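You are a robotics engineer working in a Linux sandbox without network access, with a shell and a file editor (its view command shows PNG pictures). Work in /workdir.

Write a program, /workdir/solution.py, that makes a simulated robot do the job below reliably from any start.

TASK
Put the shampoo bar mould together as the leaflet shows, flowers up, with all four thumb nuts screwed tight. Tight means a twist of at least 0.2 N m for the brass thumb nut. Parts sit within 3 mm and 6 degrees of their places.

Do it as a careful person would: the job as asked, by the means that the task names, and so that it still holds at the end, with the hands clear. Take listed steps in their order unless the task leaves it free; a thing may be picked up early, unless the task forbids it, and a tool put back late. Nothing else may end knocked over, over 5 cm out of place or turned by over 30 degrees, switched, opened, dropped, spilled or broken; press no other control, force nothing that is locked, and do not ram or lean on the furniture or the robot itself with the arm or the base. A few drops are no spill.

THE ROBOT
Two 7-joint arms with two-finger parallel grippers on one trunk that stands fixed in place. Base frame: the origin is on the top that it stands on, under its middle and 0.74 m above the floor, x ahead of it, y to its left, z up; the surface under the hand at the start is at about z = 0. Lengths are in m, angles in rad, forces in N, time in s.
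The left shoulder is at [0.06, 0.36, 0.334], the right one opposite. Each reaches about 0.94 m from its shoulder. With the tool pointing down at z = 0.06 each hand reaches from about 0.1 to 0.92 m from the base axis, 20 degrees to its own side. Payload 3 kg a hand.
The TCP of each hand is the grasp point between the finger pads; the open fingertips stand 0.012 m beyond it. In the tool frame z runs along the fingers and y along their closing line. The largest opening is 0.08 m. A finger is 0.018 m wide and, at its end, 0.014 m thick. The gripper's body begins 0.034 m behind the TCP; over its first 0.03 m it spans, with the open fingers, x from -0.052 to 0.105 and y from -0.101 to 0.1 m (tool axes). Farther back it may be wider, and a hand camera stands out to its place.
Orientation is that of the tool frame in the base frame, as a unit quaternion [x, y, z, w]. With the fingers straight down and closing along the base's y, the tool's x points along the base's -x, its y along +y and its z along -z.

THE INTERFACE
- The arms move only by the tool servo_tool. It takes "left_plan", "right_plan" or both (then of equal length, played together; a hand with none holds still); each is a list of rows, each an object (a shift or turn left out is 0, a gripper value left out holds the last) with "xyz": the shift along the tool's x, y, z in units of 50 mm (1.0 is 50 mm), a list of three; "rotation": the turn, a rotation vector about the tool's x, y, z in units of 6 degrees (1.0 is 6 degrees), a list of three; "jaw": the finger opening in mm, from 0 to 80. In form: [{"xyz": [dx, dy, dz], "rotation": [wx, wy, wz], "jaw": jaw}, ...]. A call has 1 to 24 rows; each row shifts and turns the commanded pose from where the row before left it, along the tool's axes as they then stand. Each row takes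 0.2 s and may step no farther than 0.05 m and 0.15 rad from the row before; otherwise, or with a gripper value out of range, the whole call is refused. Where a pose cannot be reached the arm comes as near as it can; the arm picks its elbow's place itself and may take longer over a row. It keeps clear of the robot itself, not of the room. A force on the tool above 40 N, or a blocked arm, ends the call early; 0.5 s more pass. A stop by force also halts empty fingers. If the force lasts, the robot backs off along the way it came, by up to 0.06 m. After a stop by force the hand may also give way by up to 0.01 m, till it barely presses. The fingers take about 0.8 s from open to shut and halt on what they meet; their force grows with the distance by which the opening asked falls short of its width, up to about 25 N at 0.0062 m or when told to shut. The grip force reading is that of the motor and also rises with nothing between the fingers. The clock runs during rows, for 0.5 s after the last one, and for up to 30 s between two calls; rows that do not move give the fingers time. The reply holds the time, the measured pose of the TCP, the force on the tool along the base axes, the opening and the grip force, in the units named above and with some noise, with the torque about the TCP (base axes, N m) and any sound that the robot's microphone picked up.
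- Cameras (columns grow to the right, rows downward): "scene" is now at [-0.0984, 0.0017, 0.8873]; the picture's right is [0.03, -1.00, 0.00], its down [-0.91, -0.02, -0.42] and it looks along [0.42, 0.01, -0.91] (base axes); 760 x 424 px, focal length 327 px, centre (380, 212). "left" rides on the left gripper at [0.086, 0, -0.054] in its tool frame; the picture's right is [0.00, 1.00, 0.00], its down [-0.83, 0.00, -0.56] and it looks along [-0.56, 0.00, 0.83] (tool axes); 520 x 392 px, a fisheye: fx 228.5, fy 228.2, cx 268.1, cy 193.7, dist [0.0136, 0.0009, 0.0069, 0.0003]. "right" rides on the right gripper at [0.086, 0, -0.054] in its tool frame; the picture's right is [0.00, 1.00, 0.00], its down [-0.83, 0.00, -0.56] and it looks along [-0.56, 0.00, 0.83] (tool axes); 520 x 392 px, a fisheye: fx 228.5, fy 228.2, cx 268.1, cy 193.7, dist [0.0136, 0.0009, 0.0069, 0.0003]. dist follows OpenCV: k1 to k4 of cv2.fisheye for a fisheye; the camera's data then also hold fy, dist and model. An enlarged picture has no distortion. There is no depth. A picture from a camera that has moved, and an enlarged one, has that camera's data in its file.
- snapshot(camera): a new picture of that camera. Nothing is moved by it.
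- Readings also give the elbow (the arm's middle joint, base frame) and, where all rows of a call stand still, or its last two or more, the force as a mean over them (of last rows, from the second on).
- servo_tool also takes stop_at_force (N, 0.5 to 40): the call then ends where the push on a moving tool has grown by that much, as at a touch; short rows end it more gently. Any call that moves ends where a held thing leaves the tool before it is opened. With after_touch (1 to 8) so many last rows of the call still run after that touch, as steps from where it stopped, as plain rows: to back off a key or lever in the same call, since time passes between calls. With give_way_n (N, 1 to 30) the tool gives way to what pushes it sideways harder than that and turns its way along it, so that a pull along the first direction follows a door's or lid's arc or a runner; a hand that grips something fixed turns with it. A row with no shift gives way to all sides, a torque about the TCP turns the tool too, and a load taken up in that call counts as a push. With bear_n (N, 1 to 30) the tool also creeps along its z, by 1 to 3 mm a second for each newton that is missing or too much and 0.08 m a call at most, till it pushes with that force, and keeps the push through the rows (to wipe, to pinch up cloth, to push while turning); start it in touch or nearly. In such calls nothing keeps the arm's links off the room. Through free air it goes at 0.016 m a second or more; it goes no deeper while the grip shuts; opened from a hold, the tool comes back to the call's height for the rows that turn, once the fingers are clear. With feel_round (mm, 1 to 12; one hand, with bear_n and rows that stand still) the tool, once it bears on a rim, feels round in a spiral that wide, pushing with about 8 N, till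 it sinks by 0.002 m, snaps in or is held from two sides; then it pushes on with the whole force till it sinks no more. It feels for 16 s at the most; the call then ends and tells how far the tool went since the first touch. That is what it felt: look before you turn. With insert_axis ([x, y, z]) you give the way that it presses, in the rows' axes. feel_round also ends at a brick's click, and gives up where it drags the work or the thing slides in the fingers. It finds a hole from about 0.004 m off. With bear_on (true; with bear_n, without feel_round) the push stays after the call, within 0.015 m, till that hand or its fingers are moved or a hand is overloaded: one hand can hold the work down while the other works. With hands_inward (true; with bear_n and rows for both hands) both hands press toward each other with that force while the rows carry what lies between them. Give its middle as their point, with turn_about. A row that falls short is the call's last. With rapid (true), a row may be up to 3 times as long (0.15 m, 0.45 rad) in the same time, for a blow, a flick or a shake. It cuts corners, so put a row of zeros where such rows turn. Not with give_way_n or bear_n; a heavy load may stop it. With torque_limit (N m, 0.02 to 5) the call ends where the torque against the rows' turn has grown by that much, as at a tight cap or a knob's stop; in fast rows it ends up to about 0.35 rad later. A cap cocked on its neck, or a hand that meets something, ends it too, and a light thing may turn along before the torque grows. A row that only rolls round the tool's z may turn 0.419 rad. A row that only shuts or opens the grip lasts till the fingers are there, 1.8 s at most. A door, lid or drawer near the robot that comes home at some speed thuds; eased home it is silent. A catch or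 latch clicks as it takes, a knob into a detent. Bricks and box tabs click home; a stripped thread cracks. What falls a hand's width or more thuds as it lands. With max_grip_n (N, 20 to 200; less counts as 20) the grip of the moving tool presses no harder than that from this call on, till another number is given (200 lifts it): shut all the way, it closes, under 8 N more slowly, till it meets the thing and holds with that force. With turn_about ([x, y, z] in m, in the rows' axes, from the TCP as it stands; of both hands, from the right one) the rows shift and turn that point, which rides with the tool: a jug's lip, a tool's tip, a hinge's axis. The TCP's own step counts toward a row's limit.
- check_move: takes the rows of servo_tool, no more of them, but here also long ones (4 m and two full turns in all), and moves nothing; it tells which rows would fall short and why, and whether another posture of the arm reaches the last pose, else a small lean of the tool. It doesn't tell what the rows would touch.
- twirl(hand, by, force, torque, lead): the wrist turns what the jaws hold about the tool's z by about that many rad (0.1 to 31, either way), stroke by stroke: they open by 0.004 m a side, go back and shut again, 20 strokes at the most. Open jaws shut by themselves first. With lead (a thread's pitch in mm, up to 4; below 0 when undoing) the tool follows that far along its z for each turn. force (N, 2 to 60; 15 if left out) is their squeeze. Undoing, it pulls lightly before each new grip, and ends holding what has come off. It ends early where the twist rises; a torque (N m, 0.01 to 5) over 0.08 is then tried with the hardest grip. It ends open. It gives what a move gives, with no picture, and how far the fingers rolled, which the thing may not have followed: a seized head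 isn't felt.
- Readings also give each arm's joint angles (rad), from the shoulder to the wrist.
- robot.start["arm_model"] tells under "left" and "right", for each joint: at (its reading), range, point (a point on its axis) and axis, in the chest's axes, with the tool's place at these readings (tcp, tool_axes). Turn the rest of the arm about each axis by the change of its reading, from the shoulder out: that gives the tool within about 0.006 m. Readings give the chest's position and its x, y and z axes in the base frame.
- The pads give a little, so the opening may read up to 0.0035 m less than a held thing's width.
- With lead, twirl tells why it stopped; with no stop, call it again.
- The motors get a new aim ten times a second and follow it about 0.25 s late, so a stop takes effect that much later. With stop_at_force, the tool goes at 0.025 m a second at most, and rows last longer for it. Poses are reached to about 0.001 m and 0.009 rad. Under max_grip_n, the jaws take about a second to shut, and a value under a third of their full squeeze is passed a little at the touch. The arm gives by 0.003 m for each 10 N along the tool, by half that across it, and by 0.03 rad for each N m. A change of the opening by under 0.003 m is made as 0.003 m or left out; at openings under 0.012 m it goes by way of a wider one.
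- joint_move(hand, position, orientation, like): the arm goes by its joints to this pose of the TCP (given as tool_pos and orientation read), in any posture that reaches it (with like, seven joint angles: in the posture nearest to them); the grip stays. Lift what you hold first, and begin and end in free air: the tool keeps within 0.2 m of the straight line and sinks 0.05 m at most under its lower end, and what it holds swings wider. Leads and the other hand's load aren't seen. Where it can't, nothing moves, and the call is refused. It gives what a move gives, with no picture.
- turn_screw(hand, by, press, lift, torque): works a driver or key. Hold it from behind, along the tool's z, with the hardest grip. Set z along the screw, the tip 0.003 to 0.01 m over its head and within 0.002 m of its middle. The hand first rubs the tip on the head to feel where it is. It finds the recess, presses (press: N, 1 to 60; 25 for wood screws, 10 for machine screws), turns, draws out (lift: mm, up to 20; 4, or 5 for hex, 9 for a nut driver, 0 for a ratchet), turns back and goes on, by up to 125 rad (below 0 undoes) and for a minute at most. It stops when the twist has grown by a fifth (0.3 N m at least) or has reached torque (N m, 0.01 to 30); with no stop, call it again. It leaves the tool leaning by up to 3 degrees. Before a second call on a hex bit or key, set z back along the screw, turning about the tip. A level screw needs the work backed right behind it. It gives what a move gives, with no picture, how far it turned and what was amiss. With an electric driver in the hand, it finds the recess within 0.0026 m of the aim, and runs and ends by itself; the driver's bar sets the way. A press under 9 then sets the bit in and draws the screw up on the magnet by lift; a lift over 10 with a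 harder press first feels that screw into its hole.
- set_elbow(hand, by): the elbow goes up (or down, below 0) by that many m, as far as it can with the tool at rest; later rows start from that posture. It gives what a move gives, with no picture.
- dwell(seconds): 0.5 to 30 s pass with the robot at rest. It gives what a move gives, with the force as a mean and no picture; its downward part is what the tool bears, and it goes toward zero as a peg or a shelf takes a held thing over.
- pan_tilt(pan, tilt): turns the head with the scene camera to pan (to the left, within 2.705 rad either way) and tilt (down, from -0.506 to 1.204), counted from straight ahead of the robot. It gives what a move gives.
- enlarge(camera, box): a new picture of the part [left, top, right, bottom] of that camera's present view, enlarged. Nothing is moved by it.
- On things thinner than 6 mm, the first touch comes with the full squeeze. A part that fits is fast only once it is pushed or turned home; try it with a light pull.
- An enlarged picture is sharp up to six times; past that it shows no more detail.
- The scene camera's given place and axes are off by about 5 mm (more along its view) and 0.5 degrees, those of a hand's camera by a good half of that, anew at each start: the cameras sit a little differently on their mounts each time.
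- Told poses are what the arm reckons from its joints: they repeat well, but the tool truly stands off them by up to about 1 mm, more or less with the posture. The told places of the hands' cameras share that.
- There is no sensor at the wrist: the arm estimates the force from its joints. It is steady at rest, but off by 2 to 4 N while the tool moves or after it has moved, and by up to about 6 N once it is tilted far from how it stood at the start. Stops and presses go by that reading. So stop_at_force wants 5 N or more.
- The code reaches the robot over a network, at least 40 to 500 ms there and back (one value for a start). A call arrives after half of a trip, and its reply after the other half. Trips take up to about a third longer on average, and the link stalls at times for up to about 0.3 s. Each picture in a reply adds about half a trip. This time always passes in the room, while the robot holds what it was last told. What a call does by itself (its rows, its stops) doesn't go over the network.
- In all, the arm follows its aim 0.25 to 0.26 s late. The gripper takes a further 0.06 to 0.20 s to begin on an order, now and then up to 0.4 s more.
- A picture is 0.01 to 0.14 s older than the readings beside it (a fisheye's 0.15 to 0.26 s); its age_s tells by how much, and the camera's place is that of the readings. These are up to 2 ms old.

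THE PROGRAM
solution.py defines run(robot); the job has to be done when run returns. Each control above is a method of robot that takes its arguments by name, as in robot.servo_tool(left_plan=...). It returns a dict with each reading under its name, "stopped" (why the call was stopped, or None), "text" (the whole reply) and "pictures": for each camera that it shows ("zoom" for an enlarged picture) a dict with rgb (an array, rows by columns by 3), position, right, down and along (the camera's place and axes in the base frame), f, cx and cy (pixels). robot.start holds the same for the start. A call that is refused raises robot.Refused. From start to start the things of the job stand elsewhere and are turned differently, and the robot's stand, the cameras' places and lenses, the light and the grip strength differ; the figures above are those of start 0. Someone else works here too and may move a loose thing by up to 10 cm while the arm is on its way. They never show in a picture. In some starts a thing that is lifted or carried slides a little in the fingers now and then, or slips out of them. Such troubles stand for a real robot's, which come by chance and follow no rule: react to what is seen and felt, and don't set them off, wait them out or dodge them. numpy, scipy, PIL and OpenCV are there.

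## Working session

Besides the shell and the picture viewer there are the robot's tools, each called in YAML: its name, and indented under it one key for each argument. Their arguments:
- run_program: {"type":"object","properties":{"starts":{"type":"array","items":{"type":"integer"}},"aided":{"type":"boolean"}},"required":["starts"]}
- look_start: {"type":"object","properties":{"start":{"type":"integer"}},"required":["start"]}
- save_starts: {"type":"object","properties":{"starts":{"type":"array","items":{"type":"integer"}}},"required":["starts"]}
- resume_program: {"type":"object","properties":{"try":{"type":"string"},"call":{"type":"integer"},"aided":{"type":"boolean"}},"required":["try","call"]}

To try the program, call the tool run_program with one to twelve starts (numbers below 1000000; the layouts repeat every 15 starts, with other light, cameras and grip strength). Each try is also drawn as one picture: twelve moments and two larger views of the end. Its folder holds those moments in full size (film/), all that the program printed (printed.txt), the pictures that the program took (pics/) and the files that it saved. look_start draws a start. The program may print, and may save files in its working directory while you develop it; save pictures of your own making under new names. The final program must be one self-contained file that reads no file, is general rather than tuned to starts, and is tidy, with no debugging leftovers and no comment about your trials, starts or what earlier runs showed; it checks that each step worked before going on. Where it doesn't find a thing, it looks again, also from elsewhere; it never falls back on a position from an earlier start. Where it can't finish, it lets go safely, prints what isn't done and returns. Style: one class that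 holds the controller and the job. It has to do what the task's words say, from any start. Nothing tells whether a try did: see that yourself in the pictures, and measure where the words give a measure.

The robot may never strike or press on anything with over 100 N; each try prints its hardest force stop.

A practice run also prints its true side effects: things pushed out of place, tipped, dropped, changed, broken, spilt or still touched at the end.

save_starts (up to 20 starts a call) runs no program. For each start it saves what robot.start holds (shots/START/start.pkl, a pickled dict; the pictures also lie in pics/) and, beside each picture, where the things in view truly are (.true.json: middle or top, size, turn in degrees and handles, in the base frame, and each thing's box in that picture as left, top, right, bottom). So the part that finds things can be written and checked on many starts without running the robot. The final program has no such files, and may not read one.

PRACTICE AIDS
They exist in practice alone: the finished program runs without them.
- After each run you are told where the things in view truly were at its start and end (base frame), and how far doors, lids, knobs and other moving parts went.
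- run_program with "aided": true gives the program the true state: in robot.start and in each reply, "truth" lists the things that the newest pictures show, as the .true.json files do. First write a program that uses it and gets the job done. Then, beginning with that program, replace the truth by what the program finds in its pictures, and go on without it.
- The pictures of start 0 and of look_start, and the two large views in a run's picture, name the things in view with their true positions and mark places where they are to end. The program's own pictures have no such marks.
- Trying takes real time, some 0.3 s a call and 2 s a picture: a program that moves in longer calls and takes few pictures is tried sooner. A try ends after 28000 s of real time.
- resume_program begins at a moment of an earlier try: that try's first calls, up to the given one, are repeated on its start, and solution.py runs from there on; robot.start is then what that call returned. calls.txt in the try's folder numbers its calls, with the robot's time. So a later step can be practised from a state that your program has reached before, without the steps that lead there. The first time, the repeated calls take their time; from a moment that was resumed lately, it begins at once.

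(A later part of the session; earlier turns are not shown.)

View /workdir/runs/002_start1/pics/000_scene.png

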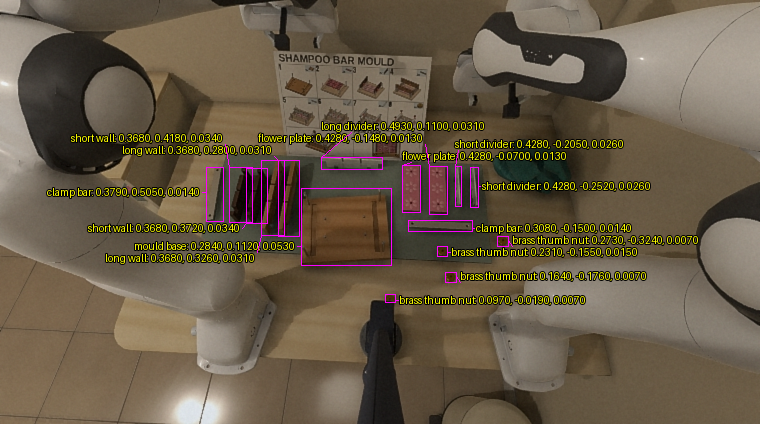

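```bash
cd /workdir; python3 -c "
import json,pickle
for s in range(15):
    d=json.load(open(f'shots/{s}/pics/000_scene.true.json'))
    st=pickle.load(open(f'shots/{s}/start.pkl','rb'))
    print('START',s,st['left_tool_pos'],st['right_tool_pos'],st['head pan, tilt'],st['scene']['position'] if 'scene' in st else st['pictures']['scene']['position'],st['pictures']['scene']['f'],st['pictures']['left']['f'],st['pictures']['left']['cx'], st['chest position'])
    for t in sorted(d['things'],key=lambda t:t['name']):
        print('   ',t['name'],t['centre'],t['size'],t['yaw'],t['tilt'],t['foot_top_z'])
" | cut -c1-200
```

```text
START 0 [0.6034, 0.1707, 0.2932] [0.5, -0.2513, 0.2694] [0.028, 1.141] [-0.0984  0.0017  0.8873] 326.6 228.5 268.1 [0.0001, 0.0001, 0.3342]
    brass thumb nut [0.269, -0.045, 0.015] [0.026, 0.025, 0.014] -5.0 0 [0.008, 0.022]
    brass thumb nut [0.121, -0.136, 0.007] [0.026, 0.025, 0.014] 20.0 0 [0.0, 0.014]
    brass thumb nut [0.24, -0.32, 0.007] [0.026, 0.025, 0.014] 108.0 0 [0.0, 0.014]
    brass thumb nut [0.125, -0.241, 0.007] [0.026, 0.025, 0.014] 83.0 0 [0.0, 0.014]
    clamp bar [0.458, 0.498, 0.014] [0.176, 0.02, 0.012] -18.0 0 [0.008, 0.02]
    clamp bar [0.308, -0.15, 0.014] [0.176, 0.02, 0.012] -90.0 0 [0.008, 0.02]
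    flower plate [0.428, -0.07, 0.013] [0.156, 0.048, 0.01] 0.0 0 [0.008, 0.018]
    flower plate [0.428, -0.148, 0.013] [0.156, 0.048, 0.01] 0.0 0 [0.008, 0.018]
    long divider [0.493, 0.11, 0.031] [0.182, 0.004, 0.046] -90.0 0 [0.008, 0.054]
    long wall [0.368, 0.28, 0.031] [0.22, 0.012, 0.046] 0.0 0 [0.008, 0.055]
    long wall [0.368, 0.326, 0.031] [0.22, 0.012, 0.046] 0.0 0 [0.008, 0.055]
    mould base [0.307, 0.104, 0.053] [0.236, 0.19, 0.09] 167.0 0 [0.008, 0.098]
    short divider [0.428, -0.205, 0.026] [0.128, 0.004, 0.035] 0.0 0 [0.008, 0.043]
    short divider [0.428, -0.252, 0.026] [0.128, 0.004, 0.035] 0.0 0 [0.008, 0.043]
    short wall [0.368, 0.372, 0.034] [0.152, 0.012, 0.051] 0.0 0 [0.008, 0.059]
    short wall [0.368, 0.418, 0.034] [0.152, 0.012, 0.051] 0.0 0 [0.008, 0.059]
START 1 [0.601, 0.2261, 0.3556] [0.471, -0.225, 0.3279] [0.049, 1.1] [-0.0953  0.0031  0.8899] 337.5 228.5 268.1 [-0.0002, 0.0, 0.334]
    brass thumb nut [0.097, -0.019, 0.007] [0.026, 0.025, 0.014] -63.0 0 [0.0, 0.014]
    brass thumb nut [0.231, -0.155, 0.015] [0.026, 0.025, 0.014] -76.0 0 [0.008, 0.022]
    brass thumb nut [0.273, -0.324, 0.007] [0.026, 0.025, 0.014] -179.0 0 [0.0, 0.014]
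    brass thumb nut [0.164, -0.176, 0.007] [0.026, 0.025, 0.014] 29.0 0 [0.0, 0.014]
    clamp bar [0.379, 0.505, 0.014] [0.176, 0.02, 0.012] 7.0 0 [0.008, 0.02]
    clamp bar [0.308, -0.15, 0.014] [0.176, 0.02, 0.012] -90.0 0 [0.008, 0.02]
    flower plate [0.428, -0.07, 0.013] [0.156, 0.048, 0.01] 0.0 0 [0.008, 0.018]
    flower plate [0.428, -0.148, 0.013] [0.156, 0.048, 0.01] 0.0 0 [0.008, 0.018]
    long divider [0.493, 0.11, 0.031] [0.182, 0.004, 0.046] -90.0 0 [0.008, 0.054]
    long wall [0.368, 0.28, 0.031] [0.22, 0.012, 0.046] 0.0 0 [0.008, 0.055]
    long wall [0.368, 0.326, 0.031] [0.22, 0.012, 0.046] 0.0 0 [0.008, 0.055]
    mould base [0.284, 0.112, 0.053] [0.236, 0.19, 0.09] 97.0 0 [0.008, 0.098]
    short divider [0.428, -0.205, 0.026] [0.128, 0.004, 0.035] 0.0 0 [0.008, 0.043]
    short divider [0.428, -0.252, 0.026] [0.128, 0.004, 0.035] 0.0 0 [0.008, 0.043]
    short wall [0.368, 0.372, 0.034] [0.152, 0.012, 0.051] 0.0 0 [0.008, 0.059]
    short wall [0.368, 0.418, 0.034] [0.152, 0.012, 0.051] 0.0 0 [0.008, 0.059]
START 2 [0.4917, 0.1907, 0.285] [0.498, -0.2611, 0.2519] [0.25, 1.168] [-0.1021  0.0147  0.8858] 298.8 228.5 268.1 [-0.0001, 0.0, 0.334]
    brass thumb nut [0.117, -0.011, 0.007] [0.026, 0.025, 0.014] 167.0 0 [0.0, 0.014]
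    brass thumb nut [0.111, -0.101, 0.007] [0.026, 0.025, 0.014] -30.0 0 [0.0, 0.014]
    brass thumb nut [0.195, -0.315, 0.007] [0.026, 0.025, 0.014] 115.0 0 [0.0, 0.014]
    brass thumb nut [0.248, -0.319, 0.007] [0.026, 0.025, 0.014] -174.0 0 [0.0, 0.014]
    clamp bar [0.318, 0.468, 0.014] [0.176, 0.02, 0.012] 0.0 0 [0.008, 0.02]
    clamp bar [0.232, -0.133, 0.014] [0.176, 0.02, 0.012] -83.0 0 [0.008, 0.02]
    flower plate [0.378, -0.07, 0.013] [0.156, 0.048, 0.01] 0.0 0 [0.008, 0.018]
    flower plate [0.378, -0.148, 0.013] [0.156, 0.048, 0.01] 0.0 0 [0.008, 0.018]
    long divider [0.443, 0.11, 0.031] [0.182, 0.004, 0.046] -90.0 0 [0.008, 0.054]
    long wall [0.318, 0.28, 0.031] [0.22, 0.012, 0.046] 0.0 0 [0.008, 0.055]
    long wall [0.318, 0.326, 0.031] [0.22, 0.012, 0.046] 0.0 0 [0.008, 0.055]
    mould base [0.283, 0.11, 0.053] [0.236, 0.19, 0.09] -90.0 0 [0.008, 0.098]
    short divider [0.378, -0.205, 0.026] [0.128, 0.004, 0.035] 0.0 0 [0.008, 0.043]
    short divider [0.378, -0.252, 0.026] [0.128, 0.004, 0.035] 0.0 0 [0.008, 0.043]
    short wall [0.318, 0.372, 0.034] [0.152, 0.012, 0.051] 0.0 0 [0.008, 0.059]
    short wall [0.318, 0.418, 0.034] [0.152, 0.012, 0.051] 0.0 0 [0.008, 0.059]
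START 3 [0.5894, 0.1169, 0.2882] [0.4909, -0.2602, 0.3477] [0.559, 1.201] [-0.1115  0.0303  0.8839] 254.5 228.5 268.1 [0.0001, 0.0, 0.3341]
    brass thumb nut [0.135, -0.047, 0.007] [0.026, 0.025, 0.014] -92.0 0 [0.0, 0.014]
    brass thumb nut [0.214, -0.125, 0.015] [0.026, 0.025, 0.014] 72.0 0 [0.008, 0.022]
    brass thumb nut [0.251, -0.285, 0.015] [0.026, 0.025, 0.014] -4.0 0 [0.008, 0.022]
    brass thumb nut [0.213, -0.191, 0.015] [0.026, 0.025, 0.014] -146.0 0 [0.008, 0.022]
    clamp bar [0.371, 0.501, 0.014] [0.176, 0.02, 0.012] -3.0 0 [0.008, 0.02]
    clamp bar [0.308, -0.15, 0.014] [0.176, 0.02, 0.012] -90.0 0 [0.008, 0.02]
    flower plate [0.428, -0.07, 0.013] [0.156, 0.048, 0.01] 0.0 0 [0.008, 0.018]
    flower plate [0.428, -0.148, 0.013] [0.156, 0.048, 0.01] 0.0 0 [0.008, 0.018]
    long divider [0.493, 0.11, 0.031] [0.182, 0.004, 0.046] -90.0 0 [0.008, 0.054]
    long wall [0.458, 0.096, 0.031] [0.22, 0.012, 0.046] 96.0 0 [0.008, 0.055]
    long wall [0.368, 0.326, 0.031] [0.22, 0.012, 0.046] 0.0 0 [0.008, 0.055]
    mould base [0.271, 0.143, 0.053] [0.236, 0.19, 0.09] -48.0 0 [0.008, 0.098]
    short divider [0.428, -0.205, 0.026] [0.128, 0.004, 0.035] 0.0 0 [0.008, 0.043]
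    short divider [0.428, -0.252, 0.026] [0.128, 0.004, 0.035] 0.0 0 [0.008, 0.043]
    short wall [0.368, 0.372, 0.034] [0.152, 0.012, 0.051] 0.0 0 [0.008, 0.059]
    short wall [0.368, 0.418, 0.034] [0.152, 0.012, 0.051] 0.0 0 [0.008, 0.059]
START 4 [0.6061, 0.221, 0.2919] [0.5345, -0.285, 0.3299] [0.223, 1.189] [-0.1033  0.0129  0.8846] 314.6 228.5 268.1 [0.0, 0.0001, 0.3342]
    brass thumb nut [0.071, 0.043, 0.007] [0.026, 0.025, 0.014] 13.0 0 [0.0, 0.014]
    brass thumb nut [0.262, -0.105, 0.015] [0.026, 0.025, 0.014] -40.0 0 [0.008, 0.022]
    brass thumb nut [0.058, -0.233, 0.007] [0.026, 0.025, 0.014] 116.0 0 [0.0, 0.014]
    brass thumb nut [0.199, -0.17, 0.01] [0.026, 0.025, 0.014] 154.0 38 [-0.005, 0.025]
    clamp bar [0.329, 0.499, 0.014] [0.176, 0.02, 0.012] -166.0 0 [0.008, 0.02]
    clamp bar [0.308, -0.15, 0.014] [0.176, 0.02, 0.012] -90.0 0 [0.008, 0.02]
    flower plate [0.428, -0.07, 0.013] [0.156, 0.048, 0.01] 0.0 0 [0.008, 0.018]
    flower plate [0.473, -0.157, 0.013] [0.156, 0.048, 0.01] -5.0 0 [0.008, 0.018]
    long divider [0.493, 0.11, 0.031] [0.182, 0.004, 0.046] -90.0 0 [0.008, 0.054]
    long wall [0.368, 0.28, 0.031] [0.22, 0.012, 0.046] 0.0 0 [0.008, 0.055]
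    long wall [0.368, 0.326, 0.031] [0.22, 0.012, 0.046] 0.0 0 [0.008, 0.055]
    mould base [0.325, 0.096, 0.053] [0.236, 0.19, 0.09] 163.0 0 [0.008, 0.098]
    short divider [0.428, -0.205, 0.026] [0.128, 0.004, 0.035] 0.0 0 [0.008, 0.043]
    short divider [0.428, -0.252, 0.026] [0.128, 0.004, 0.035] 0.0 0 [0.008, 0.043]
    short wall [0.368, 0.372, 0.034] [0.152, 0.012, 0.051] 0.0 0 [0.008, 0.059]
    short wall [0.368, 0.418, 0.034] [0.152, 0.012, 0.051] 0.0 0 [0.008, 0.059]
START 5 [0.582, 0.1025, 0.3444] [0.5663, -0.3787, 0.3514] [-0.031, 1.127] [-0.0973 -0.002   0.8883] 255.0 228.5 268.1 [-0.0001, -0.0, 0.3339]
    brass thumb nut [0.246, -0.11, 0.015] [0.026, 0.025, 0.014] -90.0 0 [0.008, 0.022]
    brass thumb nut [0.172, -0.134, 0.007] [0.026, 0.025, 0.014] 0.0 0 [0.0, 0.014]
    brass thumb nut [0.279, -0.339, 0.015] [0.026, 0.025, 0.014] 39.0 0 [0.008, 0.022]
    brass thumb nut [0.119, -0.213, 0.007] [0.026, 0.025, 0.014] 18.0 0 [0.0, 0.014]
    clamp bar [0.401, 0.451, 0.014] [0.176, 0.02, 0.012] -5.0 0 [0.008, 0.02]
    clamp bar [0.308, -0.2, 0.014] [0.176, 0.02, 0.012] -90.0 0 [0.008, 0.02]
    flower plate [0.428, -0.12, 0.013] [0.156, 0.048, 0.01] 0.0 0 [0.008, 0.018]
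    flower plate [0.428, -0.198, 0.013] [0.156, 0.048, 0.01] 0.0 0 [0.008, 0.018]
    long divider [0.493, 0.06, 0.031] [0.182, 0.004, 0.046] -90.0 0 [0.008, 0.054]
    long wall [0.368, 0.23, 0.031] [0.22, 0.012, 0.046] 0.0 0 [0.008, 0.055]
    long wall [0.368, 0.276, 0.031] [0.22, 0.012, 0.046] 0.0 0 [0.008, 0.055]
    mould base [0.291, 0.049, 0.053] [0.236, 0.19, 0.09] -99.0 0 [0.008, 0.098]
    short divider [0.428, -0.255, 0.026] [0.128, 0.004, 0.035] 0.0 0 [0.008, 0.043]
    short divider [0.428, -0.302, 0.026] [0.128, 0.004, 0.035] 0.0 0 [0.008, 0.043]
    short wall [0.368, 0.322, 0.034] [0.152, 0.012, 0.051] 0.0 0 [0.008, 0.059]
    short wall [0.368, 0.368, 0.034] [0.152, 0.012, 0.051] 0.0 0 [0.008, 0.059]
START 6 [0.5501, 0.1822, 0.359] [0.5665, -0.2736, 0.3554] [0.134, 1.133] [-0.0982  0.0083  0.8879] 272.0 228.5 268.1 [-0.0, -0.0, 0.3342]
    brass thumb nut [0.209, -0.064, 0.015] [0.026, 0.025, 0.014] -67.0 0 [0.008, 0.022]
    brass thumb nut [0.246, -0.12, 0.015] [0.026, 0.025, 0.014] -90.0 0 [0.008, 0.022]
    brass thumb nut [0.154, -0.183, 0.007] [0.026, 0.025, 0.014] -39.0 0 [0.0, 0.014]
    brass thumb nut [0.247, -0.323, 0.007] [0.026, 0.025, 0.014] -64.0 0 [0.0, 0.014]
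    clamp bar [0.436, 0.521, 0.01] [0.176, 0.02, 0.012] 0.0 26 [0.0, 0.02]
    clamp bar [0.308, -0.15, 0.014] [0.176, 0.02, 0.012] -90.0 0 [0.008, 0.02]
    flower plate [0.428, -0.07, 0.013] [0.156, 0.048, 0.01] 0.0 0 [0.008, 0.018]
    flower plate [0.428, -0.148, 0.013] [0.156, 0.048, 0.01] 0.0 0 [0.008, 0.018]
    long divider [0.493, 0.11, 0.031] [0.182, 0.004, 0.046] -90.0 0 [0.008, 0.054]
    long wall [0.368, 0.28, 0.031] [0.22, 0.012, 0.046] 0.0 0 [0.008, 0.055]
    long wall [0.368, 0.326, 0.031] [0.22, 0.012, 0.046] 0.0 0 [0.008, 0.055]
    mould base [0.29, 0.124, 0.053] [0.236, 0.19, 0.09] 167.0 0 [0.008, 0.098]
    short divider [0.428, -0.205, 0.026] [0.128, 0.004, 0.035] 0.0 0 [0.008, 0.043]
    short divider [0.428, -0.252, 0.026] [0.128, 0.004, 0.035] 0.0 0 [0.008, 0.043]
    short wall [0.368, 0.372, 0.034] [0.152, 0.012, 0.051] 0.0 0 [0.008, 0.059]
    short wall [0.368, 0.418, 0.034] [0.152, 0.012, 0.051] 0.0 0 [0.008, 0.059]
START 7 [0.568, 0.1996, 0.305] [0.5616, -0.2936, 0.3252] [0.211, 1.121] [-0.0982  0.0132  0.8887] 286.4 228.5 268.1 [0.0002, 0.0, 0.3341]
    brass thumb nut [0.246, -0.06, 0.015] [0.026, 0.025, 0.014] -90.0 0 [0.008, 0.022]
    brass thumb nut [0.13, -0.102, 0.007] [0.026, 0.025, 0.014] -17.0 0 [0.0, 0.014]
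    brass thumb nut [0.311, -0.299, 0.009] [0.026, 0.025, 0.014] -103.0 16 [-0.002, 0.02]
    brass thumb nut [0.239, -0.324, 0.007] [0.026, 0.025, 0.014] 79.0 0 [0.0, 0.014]
    clamp bar [0.458, 0.509, 0.014] [0.176, 0.02, 0.012] -8.0 0 [0.008, 0.02]
    clamp bar [0.316, -0.132, 0.014] [0.176, 0.02, 0.012] 93.0 0 [0.008, 0.02]
    flower plate [0.428, -0.07, 0.013] [0.156, 0.048, 0.01] 0.0 0 [0.008, 0.018]
    flower plate [0.428, -0.148, 0.013] [0.156, 0.048, 0.01] 0.0 0 [0.008, 0.018]
    long divider [0.493, 0.11, 0.031] [0.182, 0.004, 0.046] -90.0 0 [0.008, 0.054]
    long wall [0.368, 0.28, 0.031] [0.22, 0.012, 0.046] 0.0 0 [0.008, 0.055]
    long wall [0.368, 0.326, 0.031] [0.22, 0.012, 0.046] 0.0 0 [0.008, 0.055]
    mould base [0.274, 0.1, 0.053] [0.236, 0.19, 0.09] 18.0 0 [0.008, 0.098]
    short divider [0.428, -0.205, 0.026] [0.128, 0.004, 0.035] 0.0 0 [0.008, 0.043]
    short divider [0.428, -0.252, 0.026] [0.128, 0.004, 0.035] 0.0 0 [0.008, 0.043]
    short wall [0.368, 0.372, 0.034] [0.152, 0.012, 0.051] 0.0 0 [0.008, 0.059]
    short wall [0.368, 0.418, 0.034] [0.152, 0.012, 0.051] 0.0 0 [0.008, 0.059]
START 8 [0.485, 0.0207, 0.3308] [0.4916, -0.4907, 0.2526] [0.042, 1.159] [-0.0997  0.0025  0.8863] 279.4 228.5 268.1 [0.0, 0.0001, 0.3342]
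    brass thumb nut [0.088, -0.1, 0.007] [0.026, 0.025, 0.014] 100.0 0 [0.0, 0.014]
    brass thumb nut [0.219, -0.24, 0.015] [0.026, 0.025, 0.014] -93.0 0 [0.008, 0.022]
    brass thumb nut [0.199, -0.377, 0.009] [0.026, 0.025, 0.014] -9.0 16 [-0.002, 0.019]
    brass thumb nut [0.249, -0.291, 0.015] [0.026, 0.025, 0.014] -83.0 0 [0.008, 0.022]
    clamp bar [0.412, 0.408, 0.014] [0.176, 0.02, 0.012] -167.0 0 [0.008, 0.02]
    clamp bar [0.308, -0.25, 0.014] [0.176, 0.02, 0.012] -90.0 0 [0.008, 0.02]
    flower plate [0.428, -0.17, 0.013] [0.156, 0.048, 0.01] 0.0 0 [0.008, 0.018]
    flower plate [0.428, -0.248, 0.013] [0.156, 0.048, 0.01] 0.0 0 [0.008, 0.018]
    long divider [0.493, 0.01, 0.031] [0.182, 0.004, 0.046] -90.0 0 [0.008, 0.054]
    long wall [0.368, 0.18, 0.031] [0.22, 0.012, 0.046] 0.0 0 [0.008, 0.055]
    long wall [0.368, 0.226, 0.031] [0.22, 0.012, 0.046] 0.0 0 [0.008, 0.055]
    mould base [0.333, 0.01, 0.053] [0.236, 0.19, 0.09] -90.0 0 [0.008, 0.098]
    short divider [0.428, -0.305, 0.026] [0.128, 0.004, 0.035] 0.0 0 [0.008, 0.043]
    short divider [0.428, -0.352, 0.026] [0.128, 0.004, 0.035] 0.0 0 [0.008, 0.043]
    short wall [0.368, 0.272, 0.034] [0.152, 0.012, 0.051] 0.0 0 [0.008, 0.059]
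    short wall [0.368, 0.318, 0.034] [0.152, 0.012, 0.051] 0.0 0 [0.008, 0.059]
START 9 [0.5468, 0.148, 0.3598] [0.4838, -0.2163, 0.3135] [0.307, 1.176] [-0.1037  0.0178  0.8853] 300.6 228.5 268.1 [0.0001, 0.0, 0.3339]
    brass thumb nut [0.119, 0.036, 0.007] [0.026, 0.025, 0.014] 65.0 0 [0.0, 0.014]
    brass thumb nut [0.063, -0.12, 0.007] [0.026, 0.025, 0.014] 49.0 0 [0.0, 0.014]
    brass thumb nut [0.113, -0.209, 0.007] [0.026, 0.025, 0.014] -11.0 0 [0.0, 0.014]
    brass thumb nut [0.305, -0.323, 0.007] [0.026, 0.025, 0.014] 29.0 0 [0.0, 0.014]
    clamp bar [0.356, 0.516, 0.013] [0.176, 0.02, 0.012] 51.0 6 [0.0, 0.027]
    clamp bar [0.308, -0.15, 0.014] [0.176, 0.02, 0.012] -90.0 0 [0.008, 0.02]
    flower plate [0.428, -0.07, 0.013] [0.156, 0.048, 0.01] 0.0 0 [0.008, 0.018]
    flower plate [0.428, -0.148, 0.013] [0.156, 0.048, 0.01] 0.0 0 [0.008, 0.018]
    long divider [0.493, 0.11, 0.031] [0.182, 0.004, 0.046] -90.0 0 [0.008, 0.054]
    long wall [0.401, 0.299, 0.031] [0.22, 0.012, 0.046] 179.0 0 [0.008, 0.055]
    long wall [0.368, 0.326, 0.031] [0.22, 0.012, 0.046] 0.0 0 [0.008, 0.055]
    mould base [0.316, 0.115, 0.053] [0.236, 0.19, 0.09] 1.0 0 [0.008, 0.098]
    short divider [0.428, -0.205, 0.026] [0.128, 0.004, 0.035] 0.0 0 [0.008, 0.043]
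    short divider [0.428, -0.252, 0.026] [0.128, 0.004, 0.035] 0.0 0 [0.008, 0.043]
    short wall [0.368, 0.372, 0.034] [0.152, 0.012, 0.051] 0.0 0 [0.008, 0.059]
    short wall [0.368, 0.418, 0.034] [0.152, 0.012, 0.051] 0.0 0 [0.008, 0.059]
START 10 [0.6126, 0.0011, 0.3134] [0.486, -0.4647, 0.2976] [-0.019, 1.133] [-0.0977 -0.0012  0.8878] 294.2 228.5 268.1 [-0.0001, 0.0001, 0.3341]
    brass thumb nut [0.268, -0.156, 0.015] [0.026, 0.025, 0.014] 83.0 0 [0.008, 0.022]
    brass thumb nut [0.135, -0.187, 0.007] [0.026, 0.025, 0.014] 175.0 0 [0.0, 0.014]
    brass thumb nut [0.258, -0.399, 0.009] [0.026, 0.025, 0.014] -140.0 16 [-0.003, 0.02]
    brass thumb nut [0.27, -0.309, 0.015] [0.026, 0.025, 0.014] 166.0 0 [0.008, 0.022]
    clamp bar [0.399, 0.393, 0.014] [0.176, 0.02, 0.012] 156.0 0 [0.008, 0.02]
    clamp bar [0.308, -0.25, 0.014] [0.176, 0.02, 0.012] -90.0 0 [0.008, 0.02]
    flower plate [0.428, -0.17, 0.013] [0.156, 0.048, 0.01] 0.0 0 [0.008, 0.018]
    flower plate [0.428, -0.248, 0.013] [0.156, 0.048, 0.01] 0.0 0 [0.008, 0.018]
    long divider [0.493, 0.01, 0.031] [0.182, 0.004, 0.046] -90.0 0 [0.008, 0.054]
    long wall [0.39, 0.18, 0.031] [0.22, 0.012, 0.046] -171.0 0 [0.008, 0.055]
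    long wall [0.368, 0.226, 0.031] [0.22, 0.012, 0.046] 0.0 0 [0.008, 0.055]
    mould base [0.333, 0.01, 0.053] [0.236, 0.19, 0.09] -90.0 0 [0.008, 0.098]
    short divider [0.428, -0.305, 0.026] [0.128, 0.004, 0.035] 0.0 0 [0.008, 0.043]
    short divider [0.428, -0.352, 0.026] [0.128, 0.004, 0.035] 0.0 0 [0.008, 0.043]
    short wall [0.368, 0.272, 0.034] [0.152, 0.012, 0.051] 0.0 0 [0.008, 0.059]
    short wall [0.368, 0.318, 0.034] [0.152, 0.012, 0.051] 0.0 0 [0.008, 0.059]
START 11 [0.6129, 0.204, 0.3343] [0.4717, -0.2075, 0.3267] [0.093, 1.114] [-0.0966  0.0059  0.889 ] 257.1 228.5 268.1 [0.0001, 0.0, 0.3341]
    brass thumb nut [0.299, -0.027, 0.015] [0.026, 0.025, 0.014] -128.0 0 [0.008, 0.022]
    brass thumb nut [0.192, -0.1, 0.007] [0.026, 0.025, 0.014] 158.0 0 [0.0, 0.014]
    brass thumb nut [0.28, -0.164, 0.015] [0.026, 0.025, 0.014] -96.0 0 [0.008, 0.022]
    brass thumb nut [0.2, -0.165, 0.007] [0.026, 0.025, 0.014] 92.0 0 [0.0, 0.014]
    clamp bar [0.468, 0.502, 0.014] [0.176, 0.02, 0.012] 161.0 0 [0.008, 0.02]
    clamp bar [0.317, -0.153, 0.014] [0.176, 0.02, 0.012] -90.0 0 [0.008, 0.02]
    flower plate [0.438, -0.074, 0.013] [0.156, 0.048, 0.01] 0.0 0 [0.008, 0.018]
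    flower plate [0.437, -0.152, 0.013] [0.156, 0.048, 0.01] 0.0 0 [0.008, 0.018]
    long divider [0.503, 0.106, 0.031] [0.182, 0.004, 0.046] -90.0 0 [0.008, 0.054]
    long wall [0.379, 0.277, 0.031] [0.22, 0.012, 0.046] 0.0 0 [0.008, 0.055]
    long wall [0.379, 0.323, 0.031] [0.22, 0.012, 0.046] 0.0 0 [0.008, 0.055]
    mould base [0.3, 0.125, 0.053] [0.236, 0.19, 0.09] -8.0 0 [0.008, 0.098]
    short divider [0.437, -0.209, 0.026] [0.128, 0.004, 0.035] 0.0 0 [0.008, 0.043]
    short divider [0.437, -0.256, 0.026] [0.128, 0.004, 0.035] 0.0 0 [0.008, 0.043]
    short wall [0.379, 0.369, 0.034] [0.152, 0.012, 0.051] 0.0 0 [0.008, 0.059]
    short wall [0.38, 0.415, 0.034] [0.152, 0.012, 0.051] 0.0 0 [0.008, 0.059]
START 12 [0.5574, 0.1423, 0.2992] [0.592, -0.3399, 0.3233] [-0.016, 1.105] [-0.0956 -0.001   0.8896] 325.2 228.5 268.1 [0.0001, 0.0001, 0.334]
    brass thumb nut [0.163, 0.019, 0.007] [0.026, 0.025, 0.014] 158.0 0 [0.0, 0.014]
    brass thumb nut [0.245, -0.097, 0.015] [0.026, 0.025, 0.014] -44.0 0 [0.008, 0.022]
    brass thumb nut [0.199, -0.254, 0.009] [0.026, 0.025, 0.014] -53.0 16 [-0.003, 0.02]
    brass thumb nut [0.273, -0.32, 0.007] [0.026, 0.025, 0.014] -60.0 0 [0.0, 0.014]
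    clamp bar [0.368, 0.468, 0.014] [0.176, 0.02, 0.012] 0.0 0 [0.008, 0.02]
    clamp bar [0.308, -0.15, 0.014] [0.176, 0.02, 0.012] -90.0 0 [0.008, 0.02]
    flower plate [0.428, -0.07, 0.013] [0.156, 0.048, 0.01] 0.0 0 [0.008, 0.018]
    flower plate [0.428, -0.148, 0.013] [0.156, 0.048, 0.01] 0.0 0 [0.008, 0.018]
    long divider [0.493, 0.11, 0.031] [0.182, 0.004, 0.046] -90.0 0 [0.008, 0.054]
    long wall [0.368, 0.28, 0.031] [0.22, 0.012, 0.046] 0.0 0 [0.008, 0.055]
    long wall [0.368, 0.326, 0.031] [0.22, 0.012, 0.046] 0.0 0 [0.008, 0.055]
    mould base [0.333, 0.11, 0.053] [0.236, 0.19, 0.09] -90.0 0 [0.008, 0.098]
    short divider [0.428, -0.205, 0.026] [0.128, 0.004, 0.035] 0.0 0 [0.008, 0.043]
    short divider [0.428, -0.252, 0.026] [0.128, 0.004, 0.035] 0.0 0 [0.008, 0.043]
    short wall [0.368, 0.372, 0.034] [0.152, 0.012, 0.051] 0.0 0 [0.008, 0.059]
    short wall [0.368, 0.418, 0.034] [0.152, 0.012, 0.051] 0.0 0 [0.008, 0.059]
START 13 [0.5234, 0.2483, 0.3105] [0.5783, -0.2953, 0.2612] [0.033, 1.103] [-0.0956  0.0021  0.8898] 283.6 228.5 268.1 [0.0002, -0.0002, 0.3341]
    brass thumb nut [0.12, 0.007, 0.007] [0.026, 0.025, 0.014] -177.0 0 [0.0, 0.014]
    brass thumb nut [0.244, -0.106, 0.015] [0.026, 0.025, 0.014] -168.0 0 [0.008, 0.022]
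    brass thumb nut [0.242, -0.226, 0.015] [0.026, 0.025, 0.014] 79.0 0 [0.008, 0.022]
    brass thumb nut [0.096, -0.159, 0.007] [0.026, 0.025, 0.014] 34.0 0 [0.0, 0.014]
    clamp bar [0.368, 0.468, 0.014] [0.176, 0.02, 0.012] 0.0 0 [0.008, 0.02]
    clamp bar [0.308, -0.15, 0.014] [0.176, 0.02, 0.012] -90.0 0 [0.008, 0.02]
    flower plate [0.428, -0.07, 0.013] [0.156, 0.048, 0.01] 0.0 0 [0.008, 0.018]
    flower plate [0.428, -0.148, 0.013] [0.156, 0.048, 0.01] 0.0 0 [0.008, 0.018]
    long divider [0.493, 0.11, 0.031] [0.182, 0.004, 0.046] -90.0 0 [0.008, 0.054]
    long wall [0.368, 0.28, 0.031] [0.22, 0.012, 0.046] 0.0 0 [0.008, 0.055]
    long wall [0.368, 0.326, 0.031] [0.22, 0.012, 0.046] 0.0 0 [0.008, 0.055]
    mould base [0.314, 0.12, 0.053] [0.236, 0.19, 0.09] -26.0 0 [0.008, 0.098]
    short divider [0.428, -0.205, 0.026] [0.128, 0.004, 0.035] 0.0 0 [0.008, 0.043]
    short divider [0.428, -0.252, 0.026] [0.128, 0.004, 0.035] 0.0 0 [0.008, 0.043]
    short wall [0.368, 0.372, 0.034] [0.152, 0.012, 0.051] 0.0 0 [0.008, 0.059]
    short wall [0.368, 0.418, 0.034] [0.152, 0.012, 0.051] 0.0 0 [0.008, 0.059]
START 14 [0.4945, 0.1843, 0.3228] [0.5161, -0.3025, 0.3128] [0.522, 1.009] [-0.0985  0.0353  0.8961] 266.5 228.5 268.1 [-0.0001, 0.0002, 0.3341]
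    brass thumb nut [0.125, 0.001, 0.007] [0.026, 0.025, 0.014] -98.0 0 [0.0, 0.014]
    brass thumb nut [0.198, -0.152, 0.009] [0.026, 0.025, 0.014] 90.0 15 [-0.001, 0.019]
    brass thumb nut [0.144, -0.198, 0.007] [0.026, 0.025, 0.014] 68.0 0 [0.0, 0.014]
    brass thumb nut [0.294, -0.238, 0.015] [0.026, 0.025, 0.014] -159.0 0 [0.008, 0.022]
    clamp bar [0.416, 0.516, 0.013] [0.176, 0.02, 0.012] -10.0 16 [0.0, 0.025]
    clamp bar [0.233, -0.11, 0.014] [0.176, 0.02, 0.012] 177.0 0 [0.008, 0.02]
    flower plate [0.428, -0.07, 0.013] [0.156, 0.048, 0.01] 0.0 0 [0.008, 0.018]
    flower plate [0.428, -0.148, 0.013] [0.156, 0.048, 0.01] 0.0 0 [0.008, 0.018]
    long divider [0.493, 0.11, 0.031] [0.182, 0.004, 0.046] -90.0 0 [0.008, 0.054]
    long wall [0.368, 0.28, 0.031] [0.22, 0.012, 0.046] 0.0 0 [0.008, 0.055]
    long wall [0.357, 0.306, 0.031] [0.22, 0.012, 0.046] 180.0 0 [0.008, 0.055]
    mould base [0.321, 0.132, 0.053] [0.236, 0.19, 0.09] -163.0 0 [0.008, 0.098]
    short divider [0.428, -0.205, 0.026] [0.128, 0.004, 0.035] 0.0 0 [0.008, 0.043]
    short divider [0.428, -0.252, 0.026] [0.128, 0.004, 0.035] 0.0 0 [0.008, 0.043]
    short wall [0.368, 0.372, 0.034] [0.152, 0.012, 0.051] 0.0 0 [0.008, 0.059]
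    short wall [0.368, 0.418, 0.034] [0.152, 0.012, 0.051] 0.0 0 [0.008, 0.059]
```

```bash
cd /workdir; mkdir -p tmp; python3 -c "
from PIL import Image
ims=[Image.open(f'shots/{s}/pics/000_scene.png').crop((150,20,620,330)) for s in range(15)]
W,H=ims[0].size
M=Image.new('RGB',(W*4,H*4))
for i,im in enumerate(ims): M.paste(im,((i%4)*W,(i//4)*H))
M.save('tmp/m.png')
"
```

```text
(no output)
```

View /workdir/tmp/m.png

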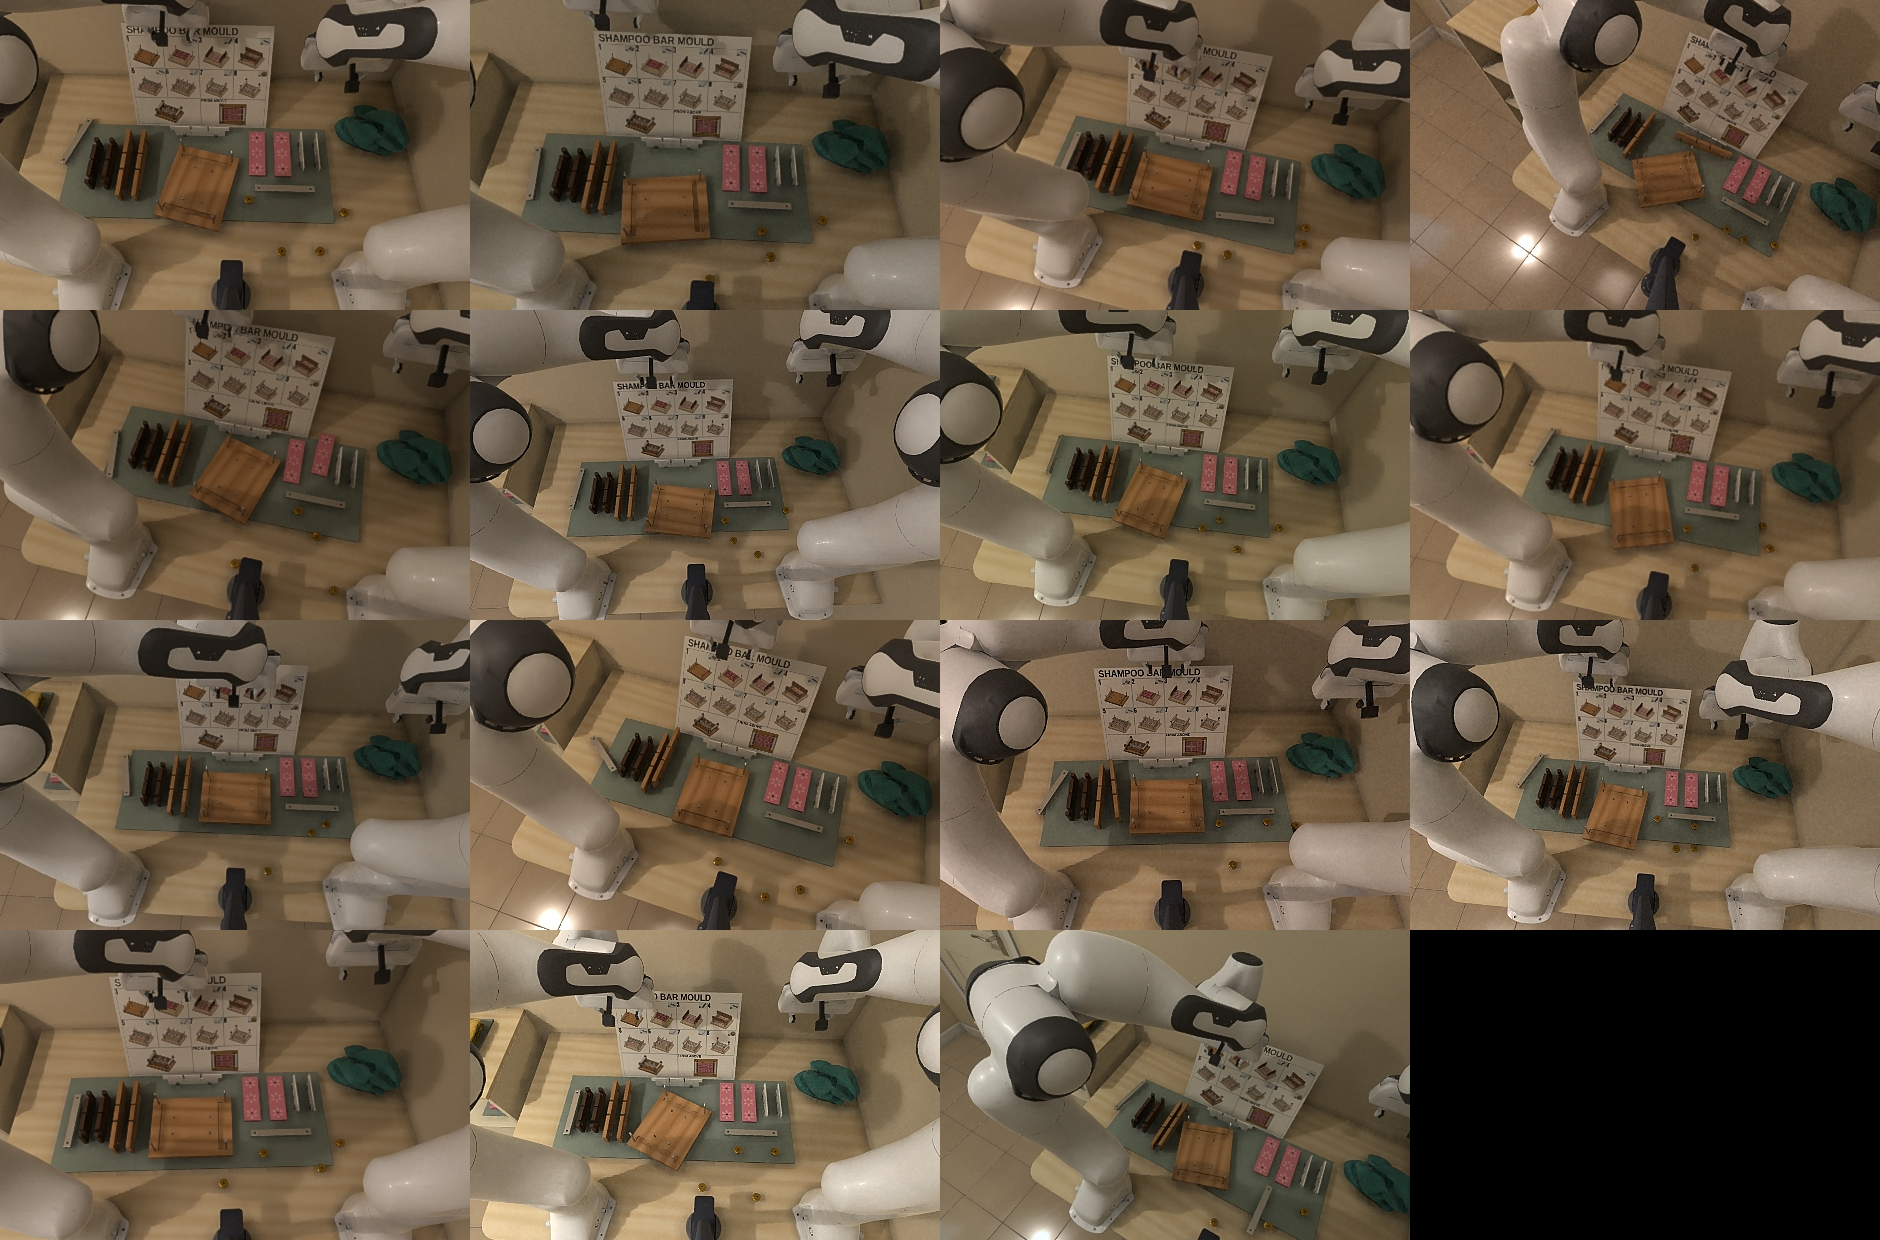

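```bash
cd /workdir; cat > lib0.py <<'EOF'
import numpy as np, cv2, pickle, json
from scipy.spatial.transform import Rotation as Rot
def down(yaw):
    # yaw 0: closing along base y, tool x along -x
    return Rot.from_euler('z',yaw).as_matrix()@np.diag([-1.,1,-1])
class H:
    def __init__(s,robot):
        s.r=robot; s.last=robot.start; s.n=0
    def pose(s,h):
        return np.array(s.last[h+'_tool_pos']),Rot.from_quat(s.last[h+'_orientation']).as_matrix()
    def call(s,name,**k):
        r=getattr(s.r,name)(**k)
        if 'left_tool_pos' in r: s.last=r
        return r
    def rows(s,p0,R0,p1,R1,step=0.04,rs=0.13):
        rv=Rot.from_matrix(R0.T@R1).as_rotvec()
        n=max(1,int(np.ceil(max(np.linalg.norm(p1-p0)/step,np.linalg.norm(rv)/rs))))
        out=[];R=R0
        for i in range(n):
            out.append({'xyz':(R.T@(p1-p0)/n/0.05).tolist(),'rotation':(rv/n/np.radians(6)).tolist()})
            R=R@Rot.from_rotvec(rv/n).as_matrix()
        return out
    def move(s,h,p,R=None,jaw=None,step=0.04,**k):
        p0,R0=s.pose(h)
        if R is None:R=R0
        rows=s.rows(p0,R0,np.array(p,float),R,step)
        if jaw is not None: rows[0]['jaw']=jaw
        for i in range(0,len(rows),24):
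            r=s.call('servo_tool',**{h+'_plan':rows[i:i+24]},**k)
            if r['stopped']: print('stopped',r['stopped']);break
        return r
    def save(s,name,pic):
        pickle.dump(pic,open(name+'.pkl','wb'))
        cv2.imwrite(name+'.png',pic['rgb'][...,::-1])
EOF
cat lib0.py > solution.py; cat >> solution.py <<'EOF'
def run(robot):
    h=H(robot)
    r=h.move('left',[0.45,0.45,0.36],down(0)); print(r['text']); print(r.keys(), r['pictures'].keys())
    r=robot.snapshot(camera='scene'); print(r['text'],r.keys())
    for i,b in enumerate([[270,35,350,100],[345,35,425,100],[275,85,355,150],[345,85,425,150],[300,150,400,255],[200,130,305,230],[390,140,480,225]]):
        r=robot.enlarge(camera='scene',box=b); print(r['text']); z=r['pictures']['zoom']; print({k:(v.shape if k=='rgb' else v) for k,v in z.items()})
        h.save(f'z{i}',z)
    r=h.move('left',[0.52,0.1,0.30],down(0)@Rot.from_euler('y',0.0).as_matrix())
    r=robot.snapshot(camera='left')
    r=robot.enlarge(camera='left',box=[130,50,390,246]); z=r['pictures']['zoom']; print({k:(v.shape if k=='rgb' else v) for k,v in z.items()})
    h.save('zl',z)
    print(r['text'])
EOF
```

```text
(no output)
```

run_program:
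  starts: [0]
  aided: true

```text
start 0: the program ran to its end; ended at 11 s after 12 calls; force stops 0; side effects: none; picture: runs/003_start0/film.png
truly, at the start (base frame, m): mould base middle [0.307, 0.104, 0.053], turned 167.0 degrees; flower plate middle [0.428, -0.07, 0.013], turned 0.0 degrees; short wall middle [0.368, 0.372, 0.034], turned 0.0 degrees; long wall middle [0.368, 0.28, 0.031], turned 0.0 degrees; short divider middle [0.428, -0.205, 0.026], turned 0.0 degrees; clamp bar middle [0.458, 0.498, 0.014], turned -18.0 degrees; flower plate middle [0.428, -0.148, 0.013], turned 0.0 degrees; short wall middle [0.368, 0.418, 0.034], turned 0.0 degrees; long wall middle [0.368, 0.326, 0.031], turned 0.0 degrees; short divider middle [0.428, -0.252, 0.026], turned 0.0 degrees; clamp bar middle [0.308, -0.15, 0.014], turned -90.0 degrees; long divider middle [0.493, 0.11, 0.031], turned -90.0 degrees; brass thumb nut middle [0.269, -0.045, 0.015], turned -5.0 degrees; brass thumb nut middle [0.121, -0.136, 0.007], turned 20.0 degrees; brass thumb nut middle [0.24, -0.32, 0.007], turned 108.0 degrees; brass thumb nut middle [0.125, -0.241, 0.007], turned 83.0 degrees
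truly, at the end (base frame, m): mould base middle [0.307, 0.104, 0.053], turned 167.0 degrees; flower plate middle [0.428, -0.07, 0.013], turned 0.0 degrees; short wall middle [0.368, 0.372, 0.034], turned 0.0 degrees; long wall middle [0.368, 0.28, 0.031], turned 0.0 degrees; short divider middle [0.428, -0.205, 0.026], turned 0.0 degrees; clamp bar middle [0.458, 0.498, 0.014], turned -18.0 degrees; flower plate middle [0.428, -0.148, 0.013], turned 0.0 degrees; short wall middle [0.368, 0.418, 0.034], turned 0.0 degrees; long wall middle [0.368, 0.326, 0.031], turned 0.0 degrees; short divider middle [0.428, -0.252, 0.026], turned 0.0 degrees; clamp bar middle [0.308, -0.15, 0.014], turned -90.0 degrees; long divider middle [0.493, 0.11, 0.031], turned -90.0 degrees; brass thumb nut middle [0.269, -0.045, 0.015], turned -5.0 degrees; brass thumb nut middle [0.121, -0.136, 0.007], turned 20.0 degrees; brass thumb nut middle [0.24, -0.32, 0.007], turned 108.0 degrees; brass thumb nut middle [0.125, -0.241, 0.007], turned 83.0 degrees
ext', 'taken', 'truth', 'pictures'])
6.52 times; it has an f, cx and cy of its own
{'position': array([-0.0984,  0.0017,  0.8873]), 'right': array([ 0.0274, -0.9996,  0.    ]), 'down': array([-0.9092, -0.0249, -0.4156]), 'along': array([ 0.4154,  0.0114, -0.9096]), 'f': 2130.5, 'cx': 836.6, 'cy': 1154.6, 'age_s': 0.045, 'rgb': (424, 760, 3)}
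6.52 times; it has an f, cx and cy of its own
{'position': array([-0.0984,  0.0017,  0.8873]), 'right': array([ 0.0274, -0.9996,  0.    ]), 'down': array([-0.9092, -0.0249, -0.4156]), 'along': array([ 0.4154,  0.0114, -0.9096]), 'f': 2130.5, 'cx': 347.4, 'cy': 1154.6, 'age_s': 0.043, 'rgb': (424, 760, 3)}
6.52 times; it has an f, cx and cy of its own
{'position': array([-0.0984,  0.0017,  0.8873]), 'right': array([ 0.0274, -0.9996,  0.    ]), 'down': array([-0.9092, -0.0249, -0.4156]), 'along': array([ 0.4154,  0.0114, -0.9096]), 'f': 2130.5, 'cx': 804.0, 'cy': 828.4, 'age_s': 0.028, 'rgb': (424, 760, 3)}
6.52 times; it has an f, cx and cy of its own
{'position': array([-0.0984,  0.0017,  0.8873]), 'right': array([ 0.0274, -0.9996,  0.    ]), 'down': array([-0.9092, -0.0249, -0.4156]), 'along': array([ 0.4154,  0.0114, -0.9096]), 'f': 2130.5, 'cx': 347.4, 'cy': 828.4, 'age_s': 0.047, 'rgb': (424, 760, 3)}
4.04 times; it has an f, cx and cy of its own
{'position': array([-0.0984,  0.0017,  0.8873]), 'right': array([ 0.0274, -0.9996,  0.    ]), 'down': array([-0.9092, -0.0249, -0.4156]), 'along': array([ 0.4154,  0.0114, -0.9096]), 'f': 1318.9, 'cx': 501.1, 'cy': 250.4, 'age_s': 0.035, 'rgb': (424, 760, 3)}
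4.24 times; it has an f, cx and cy of its own
{'position': array([-0.0984,  0.0017,  0.8873]), 'right': array([ 0.0274, -0.9996,  0.    ]), 'down': array([-0.9092, -0.0249, -0.4156]), 'along': array([ 0.4154,  0.0114, -0.9096]), 'f': 1384.8, 'cx': 920.6, 'cy': 347.7, 'age_s': 0.026, 'rgb': (424, 760, 3)}
4.99 times; it has an f, cx and cy of its own
{'position': array([-0.0984,  0.0017,  0.8873]), 'right': array([ 0.0274, -0.9996,  0.    ]), 'down': array([-0.9092, -0.0249, -0.4156]), 'along': array([ 0.4154,  0.0114, -0.9096]), 'f': 1629.2, 'cx': 105.6, 'cy': 359.2, 'age_s': 0.047, 'rgb': (424, 760, 3)}
{'position': array([0.4329, 0.1014, 0.3552]), 'right': array([ 9.e-04,  1.e+00, -5.e-04]), 'down': array([ 8.269e-01, -5.000e-04,  5.623e-01]), 'along': array([ 5.623e-01, -8.000e-04, -8.269e-01]), 'f': 348.2, 'cx': 280.6, 'cy': 359.9, 'age_s': 0.16, 'rgb': (520, 520, 3)}
1.52 times; it has an f, cx and cy of its own
```

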